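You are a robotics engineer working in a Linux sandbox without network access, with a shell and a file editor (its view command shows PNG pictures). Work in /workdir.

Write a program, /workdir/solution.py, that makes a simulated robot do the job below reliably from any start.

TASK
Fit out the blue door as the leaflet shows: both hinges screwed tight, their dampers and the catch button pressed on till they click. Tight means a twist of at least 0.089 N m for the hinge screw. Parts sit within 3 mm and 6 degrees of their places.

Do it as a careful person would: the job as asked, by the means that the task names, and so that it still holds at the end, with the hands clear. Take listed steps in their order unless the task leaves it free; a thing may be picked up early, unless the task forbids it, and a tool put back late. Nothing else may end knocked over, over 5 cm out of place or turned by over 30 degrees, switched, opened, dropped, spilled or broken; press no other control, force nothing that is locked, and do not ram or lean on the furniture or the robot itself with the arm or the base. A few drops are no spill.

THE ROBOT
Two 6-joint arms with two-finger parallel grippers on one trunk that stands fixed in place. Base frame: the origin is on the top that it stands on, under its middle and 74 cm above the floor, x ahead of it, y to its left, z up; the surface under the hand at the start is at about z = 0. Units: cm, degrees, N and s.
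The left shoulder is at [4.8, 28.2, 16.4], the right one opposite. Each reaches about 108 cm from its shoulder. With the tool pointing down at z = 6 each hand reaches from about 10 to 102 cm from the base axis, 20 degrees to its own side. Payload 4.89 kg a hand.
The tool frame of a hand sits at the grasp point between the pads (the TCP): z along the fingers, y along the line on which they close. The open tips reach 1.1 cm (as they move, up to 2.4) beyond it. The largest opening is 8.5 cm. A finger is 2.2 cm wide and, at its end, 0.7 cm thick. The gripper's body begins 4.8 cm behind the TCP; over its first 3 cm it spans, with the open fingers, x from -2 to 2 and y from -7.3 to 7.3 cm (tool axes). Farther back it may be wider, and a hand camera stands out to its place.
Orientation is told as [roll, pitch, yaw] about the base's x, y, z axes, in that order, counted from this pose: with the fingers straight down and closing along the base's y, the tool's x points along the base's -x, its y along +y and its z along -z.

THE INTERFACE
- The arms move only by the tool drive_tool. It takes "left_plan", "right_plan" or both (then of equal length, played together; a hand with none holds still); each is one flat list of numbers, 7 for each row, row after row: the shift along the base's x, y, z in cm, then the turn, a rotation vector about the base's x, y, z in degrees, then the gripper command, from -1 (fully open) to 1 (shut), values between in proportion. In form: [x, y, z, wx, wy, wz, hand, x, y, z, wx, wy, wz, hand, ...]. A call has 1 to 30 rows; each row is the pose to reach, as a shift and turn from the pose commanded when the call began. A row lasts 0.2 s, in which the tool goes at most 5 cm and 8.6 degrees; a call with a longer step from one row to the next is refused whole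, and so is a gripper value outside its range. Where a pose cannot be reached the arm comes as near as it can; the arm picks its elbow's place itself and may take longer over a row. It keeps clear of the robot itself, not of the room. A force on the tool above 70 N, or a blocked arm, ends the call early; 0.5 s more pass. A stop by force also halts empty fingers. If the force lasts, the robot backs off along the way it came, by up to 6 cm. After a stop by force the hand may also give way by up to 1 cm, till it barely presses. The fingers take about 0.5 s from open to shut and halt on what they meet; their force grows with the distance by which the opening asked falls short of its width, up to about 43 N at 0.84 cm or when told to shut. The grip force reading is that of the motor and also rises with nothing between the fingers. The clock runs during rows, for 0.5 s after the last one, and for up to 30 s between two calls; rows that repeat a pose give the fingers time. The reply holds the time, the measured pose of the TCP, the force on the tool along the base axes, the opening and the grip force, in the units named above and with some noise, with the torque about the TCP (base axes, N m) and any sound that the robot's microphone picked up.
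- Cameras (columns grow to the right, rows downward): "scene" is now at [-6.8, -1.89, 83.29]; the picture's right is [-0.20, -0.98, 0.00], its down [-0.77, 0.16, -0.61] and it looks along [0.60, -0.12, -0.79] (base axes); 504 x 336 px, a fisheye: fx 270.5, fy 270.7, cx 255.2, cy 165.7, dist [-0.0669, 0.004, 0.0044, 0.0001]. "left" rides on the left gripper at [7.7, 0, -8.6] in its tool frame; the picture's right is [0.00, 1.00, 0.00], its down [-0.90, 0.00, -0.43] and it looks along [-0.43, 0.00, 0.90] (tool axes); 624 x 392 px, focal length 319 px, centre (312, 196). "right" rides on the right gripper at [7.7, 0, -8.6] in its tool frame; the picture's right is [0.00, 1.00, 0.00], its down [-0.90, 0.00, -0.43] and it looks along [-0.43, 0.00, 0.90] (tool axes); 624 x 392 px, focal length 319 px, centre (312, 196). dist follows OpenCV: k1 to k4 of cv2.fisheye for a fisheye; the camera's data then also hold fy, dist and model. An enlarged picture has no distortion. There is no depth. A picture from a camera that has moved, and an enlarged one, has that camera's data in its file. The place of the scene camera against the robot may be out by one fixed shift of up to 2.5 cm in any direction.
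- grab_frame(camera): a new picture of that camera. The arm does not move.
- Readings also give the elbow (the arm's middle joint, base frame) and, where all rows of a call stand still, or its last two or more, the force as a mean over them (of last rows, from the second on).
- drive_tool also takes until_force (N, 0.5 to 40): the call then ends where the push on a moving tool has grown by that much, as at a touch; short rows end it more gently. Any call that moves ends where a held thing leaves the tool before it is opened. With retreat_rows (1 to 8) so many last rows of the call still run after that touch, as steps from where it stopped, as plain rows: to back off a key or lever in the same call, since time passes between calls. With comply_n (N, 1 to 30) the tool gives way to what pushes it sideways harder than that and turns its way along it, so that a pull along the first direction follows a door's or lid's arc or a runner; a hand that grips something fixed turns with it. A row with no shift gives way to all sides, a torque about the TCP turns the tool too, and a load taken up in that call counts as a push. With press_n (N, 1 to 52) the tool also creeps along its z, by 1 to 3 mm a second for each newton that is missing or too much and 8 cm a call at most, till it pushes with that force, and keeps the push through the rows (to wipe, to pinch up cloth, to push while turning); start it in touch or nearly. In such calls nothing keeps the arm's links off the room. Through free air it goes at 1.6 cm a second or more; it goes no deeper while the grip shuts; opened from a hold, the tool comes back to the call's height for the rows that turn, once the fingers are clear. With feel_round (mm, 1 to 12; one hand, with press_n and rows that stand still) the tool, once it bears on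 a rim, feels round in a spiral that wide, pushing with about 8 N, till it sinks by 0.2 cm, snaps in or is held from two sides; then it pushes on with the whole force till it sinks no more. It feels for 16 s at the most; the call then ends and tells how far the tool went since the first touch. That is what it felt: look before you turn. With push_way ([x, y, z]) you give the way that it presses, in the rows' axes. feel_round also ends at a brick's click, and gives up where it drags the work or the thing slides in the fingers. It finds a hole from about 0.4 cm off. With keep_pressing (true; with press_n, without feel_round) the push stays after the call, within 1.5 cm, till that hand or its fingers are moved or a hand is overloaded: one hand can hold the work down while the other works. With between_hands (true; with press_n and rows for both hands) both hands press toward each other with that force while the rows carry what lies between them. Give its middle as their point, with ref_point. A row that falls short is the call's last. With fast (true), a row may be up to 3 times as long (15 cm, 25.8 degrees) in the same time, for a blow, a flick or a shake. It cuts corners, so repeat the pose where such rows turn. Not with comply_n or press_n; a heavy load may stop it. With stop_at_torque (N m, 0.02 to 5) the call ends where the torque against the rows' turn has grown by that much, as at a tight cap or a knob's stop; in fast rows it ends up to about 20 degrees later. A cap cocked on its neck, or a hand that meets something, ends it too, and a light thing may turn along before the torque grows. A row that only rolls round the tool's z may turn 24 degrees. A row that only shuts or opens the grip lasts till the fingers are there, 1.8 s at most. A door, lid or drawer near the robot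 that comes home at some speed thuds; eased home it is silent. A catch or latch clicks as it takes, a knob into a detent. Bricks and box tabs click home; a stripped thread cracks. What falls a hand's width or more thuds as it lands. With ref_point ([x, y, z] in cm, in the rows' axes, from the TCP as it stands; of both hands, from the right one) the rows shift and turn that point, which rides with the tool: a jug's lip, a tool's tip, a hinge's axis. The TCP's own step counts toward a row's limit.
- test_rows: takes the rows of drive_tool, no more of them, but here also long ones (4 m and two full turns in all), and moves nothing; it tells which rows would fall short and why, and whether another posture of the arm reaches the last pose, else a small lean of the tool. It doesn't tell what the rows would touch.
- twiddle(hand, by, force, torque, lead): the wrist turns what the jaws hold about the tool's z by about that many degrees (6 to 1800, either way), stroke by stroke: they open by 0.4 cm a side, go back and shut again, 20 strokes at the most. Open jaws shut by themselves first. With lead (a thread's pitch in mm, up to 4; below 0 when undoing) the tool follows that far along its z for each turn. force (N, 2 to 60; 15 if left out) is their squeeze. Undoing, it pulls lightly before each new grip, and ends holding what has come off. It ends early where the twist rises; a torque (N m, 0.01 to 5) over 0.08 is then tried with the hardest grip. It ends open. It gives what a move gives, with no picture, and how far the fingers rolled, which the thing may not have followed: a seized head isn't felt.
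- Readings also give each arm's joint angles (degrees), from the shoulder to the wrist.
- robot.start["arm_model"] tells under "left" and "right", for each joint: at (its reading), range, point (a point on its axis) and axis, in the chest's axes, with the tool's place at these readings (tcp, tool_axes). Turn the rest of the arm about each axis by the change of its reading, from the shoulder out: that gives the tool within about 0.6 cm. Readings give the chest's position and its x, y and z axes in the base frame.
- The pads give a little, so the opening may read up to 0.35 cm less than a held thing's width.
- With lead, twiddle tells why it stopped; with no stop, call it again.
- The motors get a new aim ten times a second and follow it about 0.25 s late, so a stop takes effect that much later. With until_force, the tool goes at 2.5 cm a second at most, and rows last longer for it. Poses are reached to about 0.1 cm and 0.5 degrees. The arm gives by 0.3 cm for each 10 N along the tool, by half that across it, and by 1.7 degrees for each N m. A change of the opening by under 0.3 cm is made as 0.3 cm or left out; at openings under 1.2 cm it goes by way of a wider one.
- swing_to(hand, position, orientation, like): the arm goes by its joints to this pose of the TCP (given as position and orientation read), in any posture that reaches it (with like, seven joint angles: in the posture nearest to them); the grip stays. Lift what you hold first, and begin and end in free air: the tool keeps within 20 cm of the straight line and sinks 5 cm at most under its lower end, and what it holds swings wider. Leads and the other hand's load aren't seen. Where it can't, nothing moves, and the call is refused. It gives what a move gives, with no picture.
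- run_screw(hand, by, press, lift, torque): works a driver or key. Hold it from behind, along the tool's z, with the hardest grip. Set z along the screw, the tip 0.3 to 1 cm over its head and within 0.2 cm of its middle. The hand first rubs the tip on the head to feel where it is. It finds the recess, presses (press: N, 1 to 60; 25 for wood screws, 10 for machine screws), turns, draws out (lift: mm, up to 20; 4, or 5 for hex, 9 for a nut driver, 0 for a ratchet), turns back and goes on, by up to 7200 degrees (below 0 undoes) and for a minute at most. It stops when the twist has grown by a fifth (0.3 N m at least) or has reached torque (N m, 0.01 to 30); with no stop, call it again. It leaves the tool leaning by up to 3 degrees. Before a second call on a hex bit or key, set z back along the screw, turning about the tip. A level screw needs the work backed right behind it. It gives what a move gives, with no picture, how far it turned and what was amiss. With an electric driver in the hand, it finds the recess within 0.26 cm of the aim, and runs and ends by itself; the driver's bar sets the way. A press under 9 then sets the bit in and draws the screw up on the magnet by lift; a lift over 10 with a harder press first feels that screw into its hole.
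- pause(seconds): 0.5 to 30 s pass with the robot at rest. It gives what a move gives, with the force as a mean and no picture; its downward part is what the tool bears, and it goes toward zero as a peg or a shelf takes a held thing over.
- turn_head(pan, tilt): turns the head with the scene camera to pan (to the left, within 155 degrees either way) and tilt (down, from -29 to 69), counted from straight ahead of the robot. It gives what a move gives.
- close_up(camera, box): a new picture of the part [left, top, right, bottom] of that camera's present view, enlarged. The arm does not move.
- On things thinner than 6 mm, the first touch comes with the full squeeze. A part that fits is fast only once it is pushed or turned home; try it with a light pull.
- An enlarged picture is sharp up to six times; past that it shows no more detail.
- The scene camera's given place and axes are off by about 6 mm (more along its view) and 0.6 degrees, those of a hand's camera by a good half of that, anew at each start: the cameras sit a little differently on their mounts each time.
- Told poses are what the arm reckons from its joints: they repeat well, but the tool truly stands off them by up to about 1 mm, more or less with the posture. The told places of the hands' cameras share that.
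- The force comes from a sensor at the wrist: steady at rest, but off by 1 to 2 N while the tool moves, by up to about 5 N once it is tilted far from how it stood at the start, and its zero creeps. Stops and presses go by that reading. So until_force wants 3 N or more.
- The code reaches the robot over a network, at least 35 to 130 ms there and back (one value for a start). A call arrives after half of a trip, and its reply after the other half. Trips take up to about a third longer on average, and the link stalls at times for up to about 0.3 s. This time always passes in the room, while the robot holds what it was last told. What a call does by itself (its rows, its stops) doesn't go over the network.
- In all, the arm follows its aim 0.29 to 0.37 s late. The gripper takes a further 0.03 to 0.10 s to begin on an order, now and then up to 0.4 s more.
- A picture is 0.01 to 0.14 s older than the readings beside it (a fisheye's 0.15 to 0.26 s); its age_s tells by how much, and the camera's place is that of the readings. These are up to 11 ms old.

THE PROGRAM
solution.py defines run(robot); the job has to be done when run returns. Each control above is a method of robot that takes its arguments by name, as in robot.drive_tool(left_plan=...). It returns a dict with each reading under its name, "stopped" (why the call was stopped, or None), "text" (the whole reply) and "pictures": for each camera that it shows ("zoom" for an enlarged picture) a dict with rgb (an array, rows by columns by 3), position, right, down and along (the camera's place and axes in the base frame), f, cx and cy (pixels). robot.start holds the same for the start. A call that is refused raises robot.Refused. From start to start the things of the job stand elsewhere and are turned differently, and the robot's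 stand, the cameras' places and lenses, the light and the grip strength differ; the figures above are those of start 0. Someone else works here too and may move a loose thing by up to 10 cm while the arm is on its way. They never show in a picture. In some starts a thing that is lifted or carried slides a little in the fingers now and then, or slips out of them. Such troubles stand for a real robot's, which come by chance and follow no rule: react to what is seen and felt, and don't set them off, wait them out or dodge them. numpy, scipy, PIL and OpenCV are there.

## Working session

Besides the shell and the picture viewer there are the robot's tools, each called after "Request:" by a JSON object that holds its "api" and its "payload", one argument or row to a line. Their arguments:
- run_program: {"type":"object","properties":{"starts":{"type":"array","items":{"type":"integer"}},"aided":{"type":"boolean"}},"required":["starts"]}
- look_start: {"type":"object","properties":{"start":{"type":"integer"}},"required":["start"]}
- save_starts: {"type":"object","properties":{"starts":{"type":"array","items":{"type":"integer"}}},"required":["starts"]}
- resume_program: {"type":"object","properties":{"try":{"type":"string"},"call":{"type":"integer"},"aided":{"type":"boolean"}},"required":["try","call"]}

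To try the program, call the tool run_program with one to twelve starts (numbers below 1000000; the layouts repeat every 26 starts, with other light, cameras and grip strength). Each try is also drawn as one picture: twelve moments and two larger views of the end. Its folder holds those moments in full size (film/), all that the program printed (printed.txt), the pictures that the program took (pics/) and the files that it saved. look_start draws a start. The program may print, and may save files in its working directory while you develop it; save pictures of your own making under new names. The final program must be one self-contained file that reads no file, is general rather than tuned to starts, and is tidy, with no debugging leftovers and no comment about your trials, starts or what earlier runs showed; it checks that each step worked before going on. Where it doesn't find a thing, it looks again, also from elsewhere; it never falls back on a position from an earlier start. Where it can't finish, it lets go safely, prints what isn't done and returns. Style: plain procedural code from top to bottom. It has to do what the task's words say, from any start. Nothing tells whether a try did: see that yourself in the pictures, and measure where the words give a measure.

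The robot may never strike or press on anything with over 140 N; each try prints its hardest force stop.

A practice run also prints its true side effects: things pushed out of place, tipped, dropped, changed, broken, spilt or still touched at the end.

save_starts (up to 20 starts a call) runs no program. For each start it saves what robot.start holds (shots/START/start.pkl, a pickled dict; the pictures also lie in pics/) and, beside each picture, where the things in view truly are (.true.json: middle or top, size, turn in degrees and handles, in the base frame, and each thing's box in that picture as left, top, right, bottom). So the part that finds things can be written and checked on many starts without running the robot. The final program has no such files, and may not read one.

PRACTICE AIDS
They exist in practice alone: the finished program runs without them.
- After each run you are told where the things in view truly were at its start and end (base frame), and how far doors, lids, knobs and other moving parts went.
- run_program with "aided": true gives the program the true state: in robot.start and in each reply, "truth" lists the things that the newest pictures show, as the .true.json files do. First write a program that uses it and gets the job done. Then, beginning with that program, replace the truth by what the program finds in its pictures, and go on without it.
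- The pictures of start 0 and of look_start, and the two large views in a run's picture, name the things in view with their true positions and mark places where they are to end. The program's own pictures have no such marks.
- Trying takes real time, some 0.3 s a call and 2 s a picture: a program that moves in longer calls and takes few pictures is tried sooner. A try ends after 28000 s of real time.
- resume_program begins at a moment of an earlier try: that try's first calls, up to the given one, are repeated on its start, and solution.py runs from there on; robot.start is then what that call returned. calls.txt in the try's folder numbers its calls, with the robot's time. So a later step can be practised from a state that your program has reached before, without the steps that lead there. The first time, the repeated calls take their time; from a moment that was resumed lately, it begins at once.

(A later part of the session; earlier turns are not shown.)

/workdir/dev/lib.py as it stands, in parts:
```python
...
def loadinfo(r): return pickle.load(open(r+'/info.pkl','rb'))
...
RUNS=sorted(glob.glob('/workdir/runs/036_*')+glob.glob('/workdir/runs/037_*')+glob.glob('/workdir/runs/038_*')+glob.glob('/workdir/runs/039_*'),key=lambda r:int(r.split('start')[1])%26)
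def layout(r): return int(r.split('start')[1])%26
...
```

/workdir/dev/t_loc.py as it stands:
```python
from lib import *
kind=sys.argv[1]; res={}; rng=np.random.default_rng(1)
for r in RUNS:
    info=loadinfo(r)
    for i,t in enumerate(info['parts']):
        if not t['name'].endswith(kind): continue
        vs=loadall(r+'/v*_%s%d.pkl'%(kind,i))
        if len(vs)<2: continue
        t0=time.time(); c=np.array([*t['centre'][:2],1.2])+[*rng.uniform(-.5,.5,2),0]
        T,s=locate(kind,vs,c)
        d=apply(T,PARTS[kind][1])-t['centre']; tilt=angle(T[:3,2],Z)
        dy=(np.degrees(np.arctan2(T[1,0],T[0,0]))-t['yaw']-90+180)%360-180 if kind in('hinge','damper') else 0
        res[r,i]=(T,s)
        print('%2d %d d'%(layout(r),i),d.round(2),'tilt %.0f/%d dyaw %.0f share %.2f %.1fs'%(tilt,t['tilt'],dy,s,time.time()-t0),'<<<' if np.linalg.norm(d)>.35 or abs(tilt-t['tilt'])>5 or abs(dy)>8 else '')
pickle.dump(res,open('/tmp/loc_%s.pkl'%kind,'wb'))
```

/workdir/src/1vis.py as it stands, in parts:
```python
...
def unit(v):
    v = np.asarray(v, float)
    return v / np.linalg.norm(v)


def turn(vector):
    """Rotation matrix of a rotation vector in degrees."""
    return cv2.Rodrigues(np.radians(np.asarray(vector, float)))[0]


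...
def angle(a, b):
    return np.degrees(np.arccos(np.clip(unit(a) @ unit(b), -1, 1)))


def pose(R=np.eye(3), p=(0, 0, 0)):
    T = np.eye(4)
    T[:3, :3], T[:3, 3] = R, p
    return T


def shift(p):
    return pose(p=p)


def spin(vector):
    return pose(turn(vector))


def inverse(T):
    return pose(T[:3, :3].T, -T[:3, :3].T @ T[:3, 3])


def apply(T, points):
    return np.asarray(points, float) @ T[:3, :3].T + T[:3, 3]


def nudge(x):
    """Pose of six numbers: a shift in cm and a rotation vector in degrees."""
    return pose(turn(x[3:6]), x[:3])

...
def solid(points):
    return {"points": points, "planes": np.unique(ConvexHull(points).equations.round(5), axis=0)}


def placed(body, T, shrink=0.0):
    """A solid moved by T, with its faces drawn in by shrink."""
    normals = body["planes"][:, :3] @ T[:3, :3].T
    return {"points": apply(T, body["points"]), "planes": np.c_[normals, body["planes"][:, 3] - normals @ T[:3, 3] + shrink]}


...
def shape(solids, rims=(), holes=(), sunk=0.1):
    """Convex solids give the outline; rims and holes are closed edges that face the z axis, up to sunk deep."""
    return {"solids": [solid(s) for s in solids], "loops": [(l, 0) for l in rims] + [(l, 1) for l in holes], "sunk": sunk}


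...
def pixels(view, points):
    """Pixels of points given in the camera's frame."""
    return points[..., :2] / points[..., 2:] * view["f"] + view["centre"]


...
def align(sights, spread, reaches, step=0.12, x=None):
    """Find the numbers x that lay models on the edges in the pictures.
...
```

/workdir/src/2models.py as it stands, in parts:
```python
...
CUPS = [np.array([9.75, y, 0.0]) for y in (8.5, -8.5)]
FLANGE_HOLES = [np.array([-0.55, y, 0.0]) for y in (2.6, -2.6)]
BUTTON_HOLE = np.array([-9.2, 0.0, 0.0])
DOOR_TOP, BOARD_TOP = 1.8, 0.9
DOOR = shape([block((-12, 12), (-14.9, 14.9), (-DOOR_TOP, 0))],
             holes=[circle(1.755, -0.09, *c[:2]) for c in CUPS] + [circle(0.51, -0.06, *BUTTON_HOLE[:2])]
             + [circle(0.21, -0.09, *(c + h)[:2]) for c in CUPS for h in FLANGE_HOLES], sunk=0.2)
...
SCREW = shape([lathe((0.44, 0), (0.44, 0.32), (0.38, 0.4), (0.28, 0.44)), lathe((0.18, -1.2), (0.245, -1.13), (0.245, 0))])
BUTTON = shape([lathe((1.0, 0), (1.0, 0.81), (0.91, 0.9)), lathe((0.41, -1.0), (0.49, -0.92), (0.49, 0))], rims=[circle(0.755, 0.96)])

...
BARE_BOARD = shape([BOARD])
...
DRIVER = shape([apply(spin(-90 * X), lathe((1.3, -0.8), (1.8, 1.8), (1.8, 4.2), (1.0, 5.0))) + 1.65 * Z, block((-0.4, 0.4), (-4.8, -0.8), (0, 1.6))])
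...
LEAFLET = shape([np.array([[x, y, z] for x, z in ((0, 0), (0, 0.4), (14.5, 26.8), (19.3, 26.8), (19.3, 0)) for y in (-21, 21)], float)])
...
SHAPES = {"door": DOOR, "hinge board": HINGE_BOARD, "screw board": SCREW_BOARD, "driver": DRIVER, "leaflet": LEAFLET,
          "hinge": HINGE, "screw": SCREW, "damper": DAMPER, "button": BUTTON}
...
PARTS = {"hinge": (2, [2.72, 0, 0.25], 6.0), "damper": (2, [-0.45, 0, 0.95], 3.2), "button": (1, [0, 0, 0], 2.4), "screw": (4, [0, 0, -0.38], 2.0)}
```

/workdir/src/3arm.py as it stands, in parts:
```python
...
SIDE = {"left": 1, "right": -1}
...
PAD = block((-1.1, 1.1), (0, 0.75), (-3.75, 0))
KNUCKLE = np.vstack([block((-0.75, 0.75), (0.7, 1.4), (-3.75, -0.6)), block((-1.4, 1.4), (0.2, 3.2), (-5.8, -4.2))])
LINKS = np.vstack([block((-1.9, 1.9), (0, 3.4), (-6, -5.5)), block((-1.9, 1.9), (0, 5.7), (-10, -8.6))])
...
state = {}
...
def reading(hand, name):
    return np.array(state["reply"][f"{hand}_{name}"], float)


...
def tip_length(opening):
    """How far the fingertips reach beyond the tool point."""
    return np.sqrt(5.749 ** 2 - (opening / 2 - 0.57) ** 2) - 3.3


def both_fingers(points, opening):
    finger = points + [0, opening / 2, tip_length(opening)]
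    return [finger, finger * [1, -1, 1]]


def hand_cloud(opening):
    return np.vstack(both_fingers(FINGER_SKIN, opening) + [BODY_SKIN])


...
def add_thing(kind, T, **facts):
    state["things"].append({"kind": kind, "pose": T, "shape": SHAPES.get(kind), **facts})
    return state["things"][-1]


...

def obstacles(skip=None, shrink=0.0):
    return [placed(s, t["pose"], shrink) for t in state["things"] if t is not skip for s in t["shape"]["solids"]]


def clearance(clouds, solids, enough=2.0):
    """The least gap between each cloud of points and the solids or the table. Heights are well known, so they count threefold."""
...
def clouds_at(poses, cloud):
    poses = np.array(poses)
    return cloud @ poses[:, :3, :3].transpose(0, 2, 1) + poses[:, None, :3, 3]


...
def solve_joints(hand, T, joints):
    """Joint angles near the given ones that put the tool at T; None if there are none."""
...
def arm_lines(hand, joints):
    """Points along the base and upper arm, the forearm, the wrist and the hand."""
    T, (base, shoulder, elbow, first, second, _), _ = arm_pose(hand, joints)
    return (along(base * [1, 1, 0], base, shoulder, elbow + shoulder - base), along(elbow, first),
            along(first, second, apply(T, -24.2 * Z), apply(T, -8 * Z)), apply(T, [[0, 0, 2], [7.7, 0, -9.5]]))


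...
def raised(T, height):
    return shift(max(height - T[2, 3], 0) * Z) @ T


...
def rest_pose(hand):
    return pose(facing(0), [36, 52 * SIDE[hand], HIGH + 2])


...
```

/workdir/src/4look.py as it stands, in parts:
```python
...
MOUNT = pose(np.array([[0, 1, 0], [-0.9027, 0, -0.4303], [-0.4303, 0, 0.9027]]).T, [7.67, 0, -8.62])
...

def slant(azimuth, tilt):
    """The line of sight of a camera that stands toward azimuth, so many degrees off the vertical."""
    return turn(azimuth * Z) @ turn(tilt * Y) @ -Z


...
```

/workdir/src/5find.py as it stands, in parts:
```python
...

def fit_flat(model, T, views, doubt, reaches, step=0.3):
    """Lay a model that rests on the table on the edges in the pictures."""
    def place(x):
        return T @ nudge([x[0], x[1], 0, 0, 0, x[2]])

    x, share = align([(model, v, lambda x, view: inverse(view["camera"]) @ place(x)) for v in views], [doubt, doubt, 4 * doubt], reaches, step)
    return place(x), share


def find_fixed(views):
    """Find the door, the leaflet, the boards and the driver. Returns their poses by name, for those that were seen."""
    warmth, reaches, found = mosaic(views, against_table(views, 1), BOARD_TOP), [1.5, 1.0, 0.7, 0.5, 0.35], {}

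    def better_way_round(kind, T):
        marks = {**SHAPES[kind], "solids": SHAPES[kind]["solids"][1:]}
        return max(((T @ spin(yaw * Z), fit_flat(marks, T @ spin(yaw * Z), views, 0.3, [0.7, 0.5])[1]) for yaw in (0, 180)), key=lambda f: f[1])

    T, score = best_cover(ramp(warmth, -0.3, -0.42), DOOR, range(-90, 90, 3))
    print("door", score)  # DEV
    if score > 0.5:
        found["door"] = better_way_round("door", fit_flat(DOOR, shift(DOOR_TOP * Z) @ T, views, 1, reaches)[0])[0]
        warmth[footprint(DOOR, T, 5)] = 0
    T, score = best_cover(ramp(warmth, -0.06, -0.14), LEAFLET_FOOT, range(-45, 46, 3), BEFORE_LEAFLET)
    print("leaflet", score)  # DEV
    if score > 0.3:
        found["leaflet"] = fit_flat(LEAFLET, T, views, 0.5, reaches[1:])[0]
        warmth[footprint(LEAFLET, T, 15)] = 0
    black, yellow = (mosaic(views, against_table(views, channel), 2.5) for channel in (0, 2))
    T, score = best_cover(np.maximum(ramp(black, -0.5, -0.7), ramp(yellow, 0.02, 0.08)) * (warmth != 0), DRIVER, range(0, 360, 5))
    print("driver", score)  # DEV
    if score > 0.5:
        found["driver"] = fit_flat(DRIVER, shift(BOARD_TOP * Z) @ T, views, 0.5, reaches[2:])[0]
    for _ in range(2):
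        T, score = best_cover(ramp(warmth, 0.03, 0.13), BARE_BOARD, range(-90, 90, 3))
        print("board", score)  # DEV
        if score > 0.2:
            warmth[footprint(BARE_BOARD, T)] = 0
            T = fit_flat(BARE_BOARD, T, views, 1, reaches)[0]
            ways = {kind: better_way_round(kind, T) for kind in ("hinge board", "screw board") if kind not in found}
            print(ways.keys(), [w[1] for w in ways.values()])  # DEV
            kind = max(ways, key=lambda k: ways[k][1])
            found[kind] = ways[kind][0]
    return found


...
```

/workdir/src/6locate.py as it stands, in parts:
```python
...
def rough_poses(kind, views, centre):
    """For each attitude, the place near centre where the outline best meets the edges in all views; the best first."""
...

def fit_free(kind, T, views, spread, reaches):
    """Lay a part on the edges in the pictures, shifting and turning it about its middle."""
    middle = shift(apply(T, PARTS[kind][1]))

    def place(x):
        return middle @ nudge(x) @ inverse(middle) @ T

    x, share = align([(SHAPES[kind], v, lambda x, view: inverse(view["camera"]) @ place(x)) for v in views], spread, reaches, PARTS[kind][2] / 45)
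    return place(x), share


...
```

```bash
cd /workdir; python3 - <<'E'
s=open('/workdir/src/5find.py').read()
a=s.index('def fit_flat'); b=s.index('def find_fixed')
s=s[:a]+s[b:]
s=s.replace('fit_flat(marks, T @ spin(yaw * Z), views, 0.3, [0.7, 0.5])','fit(marks, T @ spin(yaw * Z), views, flat(0.3), [0.7, 0.5])')
s=s.replace('fit_flat(DOOR, shift(DOOR_TOP * Z) @ T, views, 1, reaches)','fit(DOOR, shift(DOOR_TOP * Z) @ T, views, flat(1), reaches)')
s=s.replace('fit_flat(LEAFLET, T, views, 0.5, reaches[1:])','fit(LEAFLET, T, views, flat(0.5), reaches[1:])')
s=s.replace('fit_flat(DRIVER, shift(BOARD_TOP * Z) @ T, views, 0.5, reaches[2:])','fit(DRIVER, shift(BOARD_TOP * Z) @ T, views, flat(0.5), reaches[2:])')
s=s.replace('fit_flat(BARE_BOARD, T, views, 1, reaches)','fit(BARE_BOARD, T, views, flat(1), reaches)')
open('/workdir/src/5find.py','w').write(s)
s=open('/workdir/src/1vis.py').read()
s+='''

def fit(model, T, views, spread, reaches, frame=None):
    """Lay a model on the edges in the pictures; spread is how far it may shift along and turn about the axes of frame."""
    frame = shift(T[:3, 3]) if frame is None else frame
    free = np.flatnonzero(spread)

    def place(x):
        return frame @ nudge(np.eye(6)[:, free] @ x) @ inverse(frame) @ T

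    sights = [(model, v, lambda x, view: inverse(view["camera"]) @ place(x)) for v in views]
    x, share = align(sights, np.array(spread)[free], reaches, 0.7 * reaches[-1])
    return place(x), share


def flat(doubt, degrees=None):
    """The spread of a thing that can only slide and turn where it lies."""
    return [doubt, doubt, 0, 0, 0, 4 * doubt if degrees is None else degrees]
'''
open('/workdir/src/1vis.py','w').write(s)
s=open('/workdir/src/4look.py').read()
s=s.replace('''def slant(''','''def screened(views, own=None):
    """The views, with the fingers and the known things but one as screens that hide what lies behind them."""
    result = []
    for view in views:
        to_camera, load = inverse(view["camera"]), state["load"][view["hand"]]
        bodies = [placed(solid(f), to_camera @ view["tool"]) for part in (PAD, KNUCKLE, LINKS) for f in both_fingers(part, view["opening"])]
        things = [(t, t["pose"]) for t in state["things"]] + ([(load, view["tool"] @ load["held"])] if load else [])
        bodies += [placed(s, to_camera @ T, 0.04) for t, T in things if t is not own for s in t["shape"]["solids"]]
        outlines = [pixels(view, np.maximum(b["points"], [-np.inf, -np.inf, 1])) for b in bodies]
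        result.append({**view, "screens": [b["planes"] for b, uv in zip(bodies, outlines)
                                           if (uv.max(0) > 0).all() and (uv.min(0) < view["tones"].shape[1::-1]).all()]})
    return result


def slant(''')
open('/workdir/src/4look.py','w').write(s)
s=open('/workdir/src/6locate.py').read()
s=s[:s.index('def fit_free')]+'''def middle_of(kind, T):
    return apply(T, PARTS[kind][1])


def refit(kind, T, views, spread, frame=None):
    reaches = PARTS[kind][2] * np.array([0.1, 0.08, 0.06, 0.045, 0.035, 0.03])
    return fit(SHAPES[kind], T, views, spread, reaches, shift(middle_of(kind, T)) if frame is None else frame)


def lowest(kind, T):
    return min(apply(T, s["points"])[:, 2].min() for s in SHAPES[kind]["solids"])


def locate(kind, views, centre):
    """The pose of a part near centre, and the share of its outline that the pictures show."""
    fits = [refit(kind, T, views, [0.5] * 3 + [20] * 3) for T in rough_poses(kind, views, centre)[:6]]
    T, share = max(fits, key=lambda f: f[1])
    if kind == "screw" and abs(angle(T[:3, 2], Z) - LYING) < 13:
        T = pose(turn((LYING - angle(T[:3, 2], Z)) * unit(np.cross(Z, T[:3, 2]))) @ T[:3, :3], T[:3, 3])
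        drop = min((level + 0.43 - T[2, 3] for level in (0, BOARD_TOP, DOOR_TOP)), key=abs)
        if abs(drop) < 0.25:
            return refit(kind, shift(drop * Z) @ T, views, flat(0.2, 10))
    return max(fits, key=lambda f: f[1])
'''
open('/workdir/src/6locate.py','w').write(s)
s=open('/workdir/src/2models.py').read()
s=s.replace('''BUTTON = shape(''','''LYING = 79.0
BUTTON = shape(''')
open('/workdir/src/2models.py','w').write(s)
E
cat > src/7grip.py <<'E'

# ---------------------------------------------------------------- choosing a grasp

def holds(part):
    """Ways to hold a part: its pose, the middle between the pads and the line of closing in its frame, the width, and a cost."""
    kind, T = part["kind"], part["pose"]
    if kind == "hinge":
        return [(T, [x, 0, 1.1], Y, 1.4, (x - 3.2) / 8) for x in (3.2, 4.2, 5.4)]
    if kind == "damper":
        return [(T, [x, 0, 1.35], Y, 2.3, abs(x) / 3) for x in (0, 0.7, -0.7)] + [(T, [-0.45, 0, 1.35], X, 3.9, ROUGH)]
    head, width = ([0, 0, 0.16], 0.88) if kind == "screw" else ([0, 0, 0.5], 2.0)
    upright = abs(T[2, 2]) > 0.85
    level = unit(np.cross(T[:3, 2], X if upright else Z))
    T = pose(np.c_[level, np.cross(T[:3, 2], level), T[:3, 2]], T[:3, 3])
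    ways = []
    for P in [T @ spin(a * Z) for a in range(0, 180, 15)] if upright else [T]:
        ways += [(P, head, X, width, 0)] + [(P, [0, 0, -0.65], X, 0.49, ROUGH)] * (kind == "screw" and T[2, 2] < -0.3)
    if kind == "screw" and not upright:
        points = np.vstack([s["points"] for s in SCREW["solids"]])
        for askew in (-75, -60, -45, -30, -15, 15, 30, 45, 60, 75, 90):
            way = T[:3, :3].T @ turn(askew * Z) @ level
            low, high = (points @ way).min(), (points @ way).max()
            middle = np.array([0, 0, 0.16 - 0.3 * abs(askew) / 90])
            ways.append((T, middle + way * ((low + high) / 2 - middle @ way), way, high - low, ROUGH + abs(np.sin(np.radians(2 * askew))) / 2 + 0.3))
    return ways


def grasps(part):
    """The grasps of a part that keep clear of everything else, the best first."""
    kind, found = part["kind"], []
    depth = {"hinge": 0.45, "damper": 0.45, "button": 0.3, "screw": 0.27}[kind]
    offsets = {"screw": (0, 0.45, -0.45, 0.85, -0.85), "button": (0, 0.4, -0.4, 0.75, -0.75)}.get(kind, (0,))
    others = obstacles(part)
    for T, middle, way, width, cost in holds(part):
        y = T[:3, :3] @ way
        if abs(y[2]) > 0.7:
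            continue
        up = unit(Z - y[2] * y)
        choices = [c for c in itertools.product((1, -1), (0, 10, -10, 20, -20, 30, -30, 40, 45, 50, 55, 60), offsets) if c[1] * c[2] <= 0 or abs(c[2]) < 0.5]
        poses = []
        for flip, pitch, offset in choices:
            R = np.c_[np.cross(flip * y, -up), flip * y, -up] @ turn(pitch * Y)
            poses.append(pose(R, apply(T, middle) - R @ [offset, 0, tip_length(width) - depth]))
        shut = clouds_at(poses, hand_cloud(width))
        room = np.minimum(clearance(shut, others, 0.6), 0.5 + 10 * clearance(shut, [placed(s, T, 0.03) for s in part["shape"]["solids"]], 0.1))
        for slack in (0.5, 0.27):
            keep = np.flatnonzero(room > 0.2)
            if not len(keep):
                break
            wide = clouds_at([poses[i] for i in keep], hand_cloud(width + 2 * slack))
            gaps = np.min([room[keep]] + [clearance(wide + d * up, others, 0.6) for d in (0, 0.8, 2)], axis=0)
            found += [{"cost": cost + abs(choices[i][1]) / 100 + abs(choices[i][2]) / 4 - 2 * gap - slack, "tool": poses[i], "held": inverse(poses[i]) @ T,
                       "contact": apply(inverse(poses[i]) @ T, middle), "width": width, "opening": width + 2 * slack, "up": up, "rough": cost >= ROUGH, "gap": gap}
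                      for i, gap in zip(keep, gaps) if gap > 0.12]
    return sorted(found, key=lambda g: g["cost"])


def choose(part, options, places, hand):
    """The best grasp from which the hand can bring the part to one of the places (pose and cost); None if there is none."""
    others, pairs = obstacles(part), []
    for grasp in options:
        ends = [(P @ inverse(grasp["held"]), P, cost) for P, cost in places]
        ends = [e for e in ends if e[0][2, 2] < -0.7]
        if not ends:
            continue
        gaps = clearance(clouds_at([e[0] for e in ends], hand_cloud(grasp["width"] + 0.7)), others, 0.6)
        pairs += [(grasp["cost"] + cost + 2 * (1 + E[2, 2]) - gap, grasp, E, P) for (E, P, cost), gap in zip(ends, gaps) if gap > 0.2]
        if len({id(p[1]) for p in pairs}) >= 40:
            break
    in_reach = {}
    for _, grasp, E, P in sorted(pairs, key=lambda p: p[0]):
        if id(grasp) not in in_reach:
            in_reach[id(grasp)] = all(reaches(hand, raised(grasp["tool"], z)) for z in (0, 9))
        if in_reach[id(grasp)] and all(reaches(hand, raised(E, z)) for z in (0, 9)):
            return {**grasp, "hand": hand, "place": P}
    return None


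def resting_places(part, hand):
    """Where on the door a part can be laid down so that it is easier to take: head or top toward the arm, or upward."""
    kind, door = part["kind"], known("door")[0]["pose"]
    tilts = {"screw": (LYING, 100, 120), "button": (0, 90, 105), "damper": (0, 90), "hinge": (0,)}[kind]
    ways = [(turn(side * tilt * X), rank) for rank, tilt in enumerate(tilts) for side in {1, -1 if tilt else 1}] + [(part["pose"][:3, :3], 2.5)]
    loose = [middle_of(t["kind"], t["pose"]) for t in state["things"] if t["kind"] in PARTS and t is not part]
    spot = max((apply(door, [-4.5, y * SIDE[hand], 0]) for y in (6, -6, 10)), key=lambda p: min([np.linalg.norm(p - q) for q in loose] + [7]))
    places = []
    for (R, cost), yaw in itertools.product(ways, range(0, 360, 20)):
        R = turn(yaw * Z) @ R
        T = pose(R, spot - R @ PARTS[kind][1])
        astray = np.linalg.norm(R[:2, 2]) - R[:2, 2] @ (turn(75 * SIDE[hand] * Z) @ X)[:2]
        places.append((shift((DOOR_TOP - lowest(kind, T)) * Z) @ T, cost + 2 * astray))
    return places


def plan(part, goals):
    """A grasp that takes the part straight to one of its goals, or else one that lays it down for a better grasp."""
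    options, hands = grasps(part), nearer_first(part["pose"][:3, 3])
    firm = [g for g in options if not g["rough"]]
    if part["kind"] == "screw":
        firm = [g for g in firm if angle(g["held"][:3, 2], MOUNT[:3, 3] - g["contact"]) > 28]
    for hand in hands:
        for direct in (True, False):
            grasp = choose(part, firm, [(P, 0) for P in goals], hand) if direct else choose(part, options, resting_places(part, hand), hand)
            if grasp:
                return {**grasp, "direct": direct}
    return None
E
python3 - <<'E'
s=open('/workdir/src/3arm.py').read()
s=s.replace('''def obstacles(''','''def known(kind):
    return [t for t in state["things"] if t["kind"] == kind]


def nearer_first(point):
    return ["left", "right"] if point[1] > known("door")[0]["pose"][1, 3] else ["right", "left"]


def obstacles(''')
s=s.replace('POLE = ','ROUGH = 1.0\nPOLE = ')
open('/workdir/src/3arm.py','w').write(s)
E
cd dev; for k in screw; do OMP_NUM_THREADS=1 python3 t_loc.py $k > /tmp/s.txt; done; grep '<<' /tmp/s.txt; awk '{for(i=1;i<=NF;i++) if($i=="share") print $(i+1)}' /tmp/s.txt | sort -n | head -8 | tr '\n' ' '
cat > t_plan.py <<'E'
from lib import *
F=pickle.load(open('/tmp/fixed.pkl','rb')); L={k:pickle.load(open('/tmp/loc_%s.pkl'%k,'rb')) for k in PARTS}
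s=pickle.load(open('/workdir/shots/0/start.pkl','rb'))
class R: start=s
state.update(robot=R,reply=dict(s),things=[],aim={},resting={},offset=dict.fromkeys(SIDE,np.zeros(3)))
for h in SIDE:
    J=solve_joints(h,rest_pose(h),reading(h,'joint angles')); state['reply'][h+'_joint angles']=J; state['aim'][h]=rest_pose(h); state['resting'][h]=np.vstack(arm_lines(h,J))
def show(g): return 'none' if g is None else '%s %s w %.2f op %.2f gap %.2f lean %.0f u %.2f -> lean %.0f tilt %.0f cost %.1f'%(g['hand'][0],'direct' if g['direct'] else 'LAY',g['width'],g['opening'],g['gap'],angle(g['tool'][:3,2],-Z),g['contact'][0],angle((g['place']@inverse(g['held']))[:3,2],-Z),angle(g['place'][:3,2],Z),g['cost'])
for r in RUNS[int(sys.argv[1])::2]:
    state['things']=[]
    for k,T in F[r].items(): add_thing(k,T)
    D=F[r]['door']; info=loadinfo(r); parts=[]
    for k in PARTS:
        for (rr,i),(T,sh) in L[k].items():
            if rr==r and sh>.25: parts.append((i,add_thing(k,T)))
    n=dict.fromkeys(PARTS,0)
    for kind in ('hinge','screw','damper','button'):
      for i,p in parts:
        if p['kind']!=kind: continue
        j=n[kind]; n[kind]+=1
        if kind=='hinge': seat=shift(CUPS[j]); goals=[D@seat]
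        if kind=='screw': seat=shift(CUPS[j//2]+FLANGE_HOLES[j%2]+.21*Z); goals=[D@seat@shift(1.05*Z)@spin(a*Z) for a in range(0,360,20)]
        if kind=='damper': seat=shift(CUPS[j]+[4.5,0,.88]); goals=[D@seat@shift(.15*Z)]
        if kind=='button': seat=shift(BUTTON_HOLE); goals=[D@seat@shift(.4*Z)@spin(a*Z) for a in range(0,360,20)]
        t0=time.time(); out=[]
        for _ in range(3):
            g=plan(p,goals); out.append(show(g))
            if g is None or g['direct']: break
            P=g['place']
            if kind=='screw' and angle(P[:3,2],Z)>85:
                P=pose(turn((LYING-angle(P[:3,2],Z))*unit(np.cross(Z,P[:3,2])))@P[:3,:3],[*P[:2,3],2.23])
            p['pose']=P
        p['pose']=D@seat
        print('%2d/%d %s'%(layout(r),i,kind),' || '.join(out),'%.1fs'%(time.time()-t0),flush=True)
E
(OMP_NUM_THREADS=1 timeout 500 python3 t_plan.py 0 > /tmp/p0.txt & OMP_NUM_THREADS=1 timeout 500 python3 t_plan.py 1 > /tmp/p1.txt; wait); head -20 /tmp/p0.txt; cat /tmp/p?.txt | wc -l; grep -c LAY /tmp/p?.txt; grep none /tmp/p?.txt
```

```text
11 2 d [ 0.02 -0.07  0.06] tilt 79/70 dyaw 0 share 0.32 0.4s <<<
16 5 d [0.89 0.99 0.96] tilt 79/79 dyaw 0 share 0.05 0.4s <<<
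0.05 0.32 0.33 0.33 0.35 0.35 0.35 0.36  0/0 hinge l direct w 1.40 op 2.40 gap 0.60 lean 10 u -0.00 -> lean 17 tilt 0 cost -1.6 0.3s
 0/1 hinge l direct w 1.40 op 2.40 gap 0.47 lean 4 u 0.00 -> lean 18 tilt 0 cost -1.4 0.1s
4
/tmp/p0.txt:0
/tmp/p1.txt:1Traceback (most recent call last):
  File "/workdir/dev/t_plan.py", line 27, in <module>
    g=plan(p,goals); out.append(show(g))
  File "/workdir/src/7grip.py", line 97, in plan
    options, hands = grasps(part), nearer_first(part["pose"][:3, 3])
                     ~~~~~~^^^^^^
  File "/workdir/src/7grip.py", line 34, in grasps
    for T, middle, way, width, cost in holds(part):
                                       ~~~~~^^^^^^
  File "/workdir/src/7grip.py", line 17, in holds
    ways += [(P, head, X, width, 0)] + [(P, [0, 0, -0.65], X, 0.49, ROUGH)] * (kind == "screw" and T[2, 2] < -0.3)
                                       ~~~~~~~~~~~~~~~~~~~~~~~~~~~~~~~~~~~~~^~~~~~~~~~~~~~~~~~~~~~~~~~~~~~~~~~~~~~
TypeError: can't multiply sequence by non-int of type 'numpy.bool'
Traceback (most recent call last):
  File "/workdir/dev/t_plan.py", line 27, in <module>
    g=plan(p,goals); out.append(show(g))
  File "/workdir/src/7grip.py", line 97, in plan
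    options, hands = grasps(part), nearer_first(part["pose"][:3, 3])
                     ~~~~~~^^^^^^
  File "/workdir/src/7grip.py", line 34, in grasps
    for T, middle, way, width, cost in holds(part):
                                       ~~~~~^^^^^^
  File "/workdir/src/7grip.py", line 17, in holds
    ways += [(P, head, X, width, 0)] + [(P, [0, 0, -0.65], X, 0.49, ROUGH)] * (kind == "screw" and T[2, 2] < -0.3)
                                       ~~~~~~~~~~~~~~~~~~~~~~~~~~~~~~~~~~~~~^~~~~~~~~~~~~~~~~~~~~~~~~~~~~~~~~~~~~~
TypeError: can't multiply sequence by non-int of type 'numpy.bool'
```

```bash
cd /workdir; ls; wc -l src/*.py dev/*.py
```

```text
data
dev
pics
runs
shots
solution.py
src
start0
   261 src/1vis.py
    44 src/2models.py
   303 src/3arm.py
   108 src/4look.py
   130 src/5find.py
    65 src/6locate.py
   106 src/7grip.py
   171 dev/arm.py
    25 dev/c1.py
    33 dev/calib1.py
    22 dev/calib2.py
    48 dev/calib3.py
    42 dev/calib4.py
    28 dev/dbg.py
    24 dev/devhooks.py
    25 dev/e1.py
    20 dev/e10.py
    33 dev/e11.py
    18 dev/e12.py
    19 dev/e13.py
    16 dev/e14.py
    13 dev/e15.py
    24 dev/e16.py
    13 dev/e17.py
    27 dev/e2.py
    30 dev/e3.py
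    45 dev/e4.py
    31 dev/e5.py
    27 dev/e6.py
    36 dev/e7.py
    22 dev/e8.py
    19 dev/e9.py
    27 dev/hooks.py
    34 dev/lib.py
    47 dev/lib0.py
     7 dev/m2.py
    39 dev/m3.py
    17 dev/m_hinge.py
    22 dev/meas.py
    28 dev/models.py
    15 dev/mont.py
     5 dev/s1.py
     9 dev/show.py
    25 dev/t.py
    13 dev/t_fixed.py
    15 dev/t_loc.py
     6 dev/t_ov.py
    34 dev/t_plan.py
     2 dev/truthall.py
   225 dev/vis.py
    52 dev/work0.py
  2450 total
```

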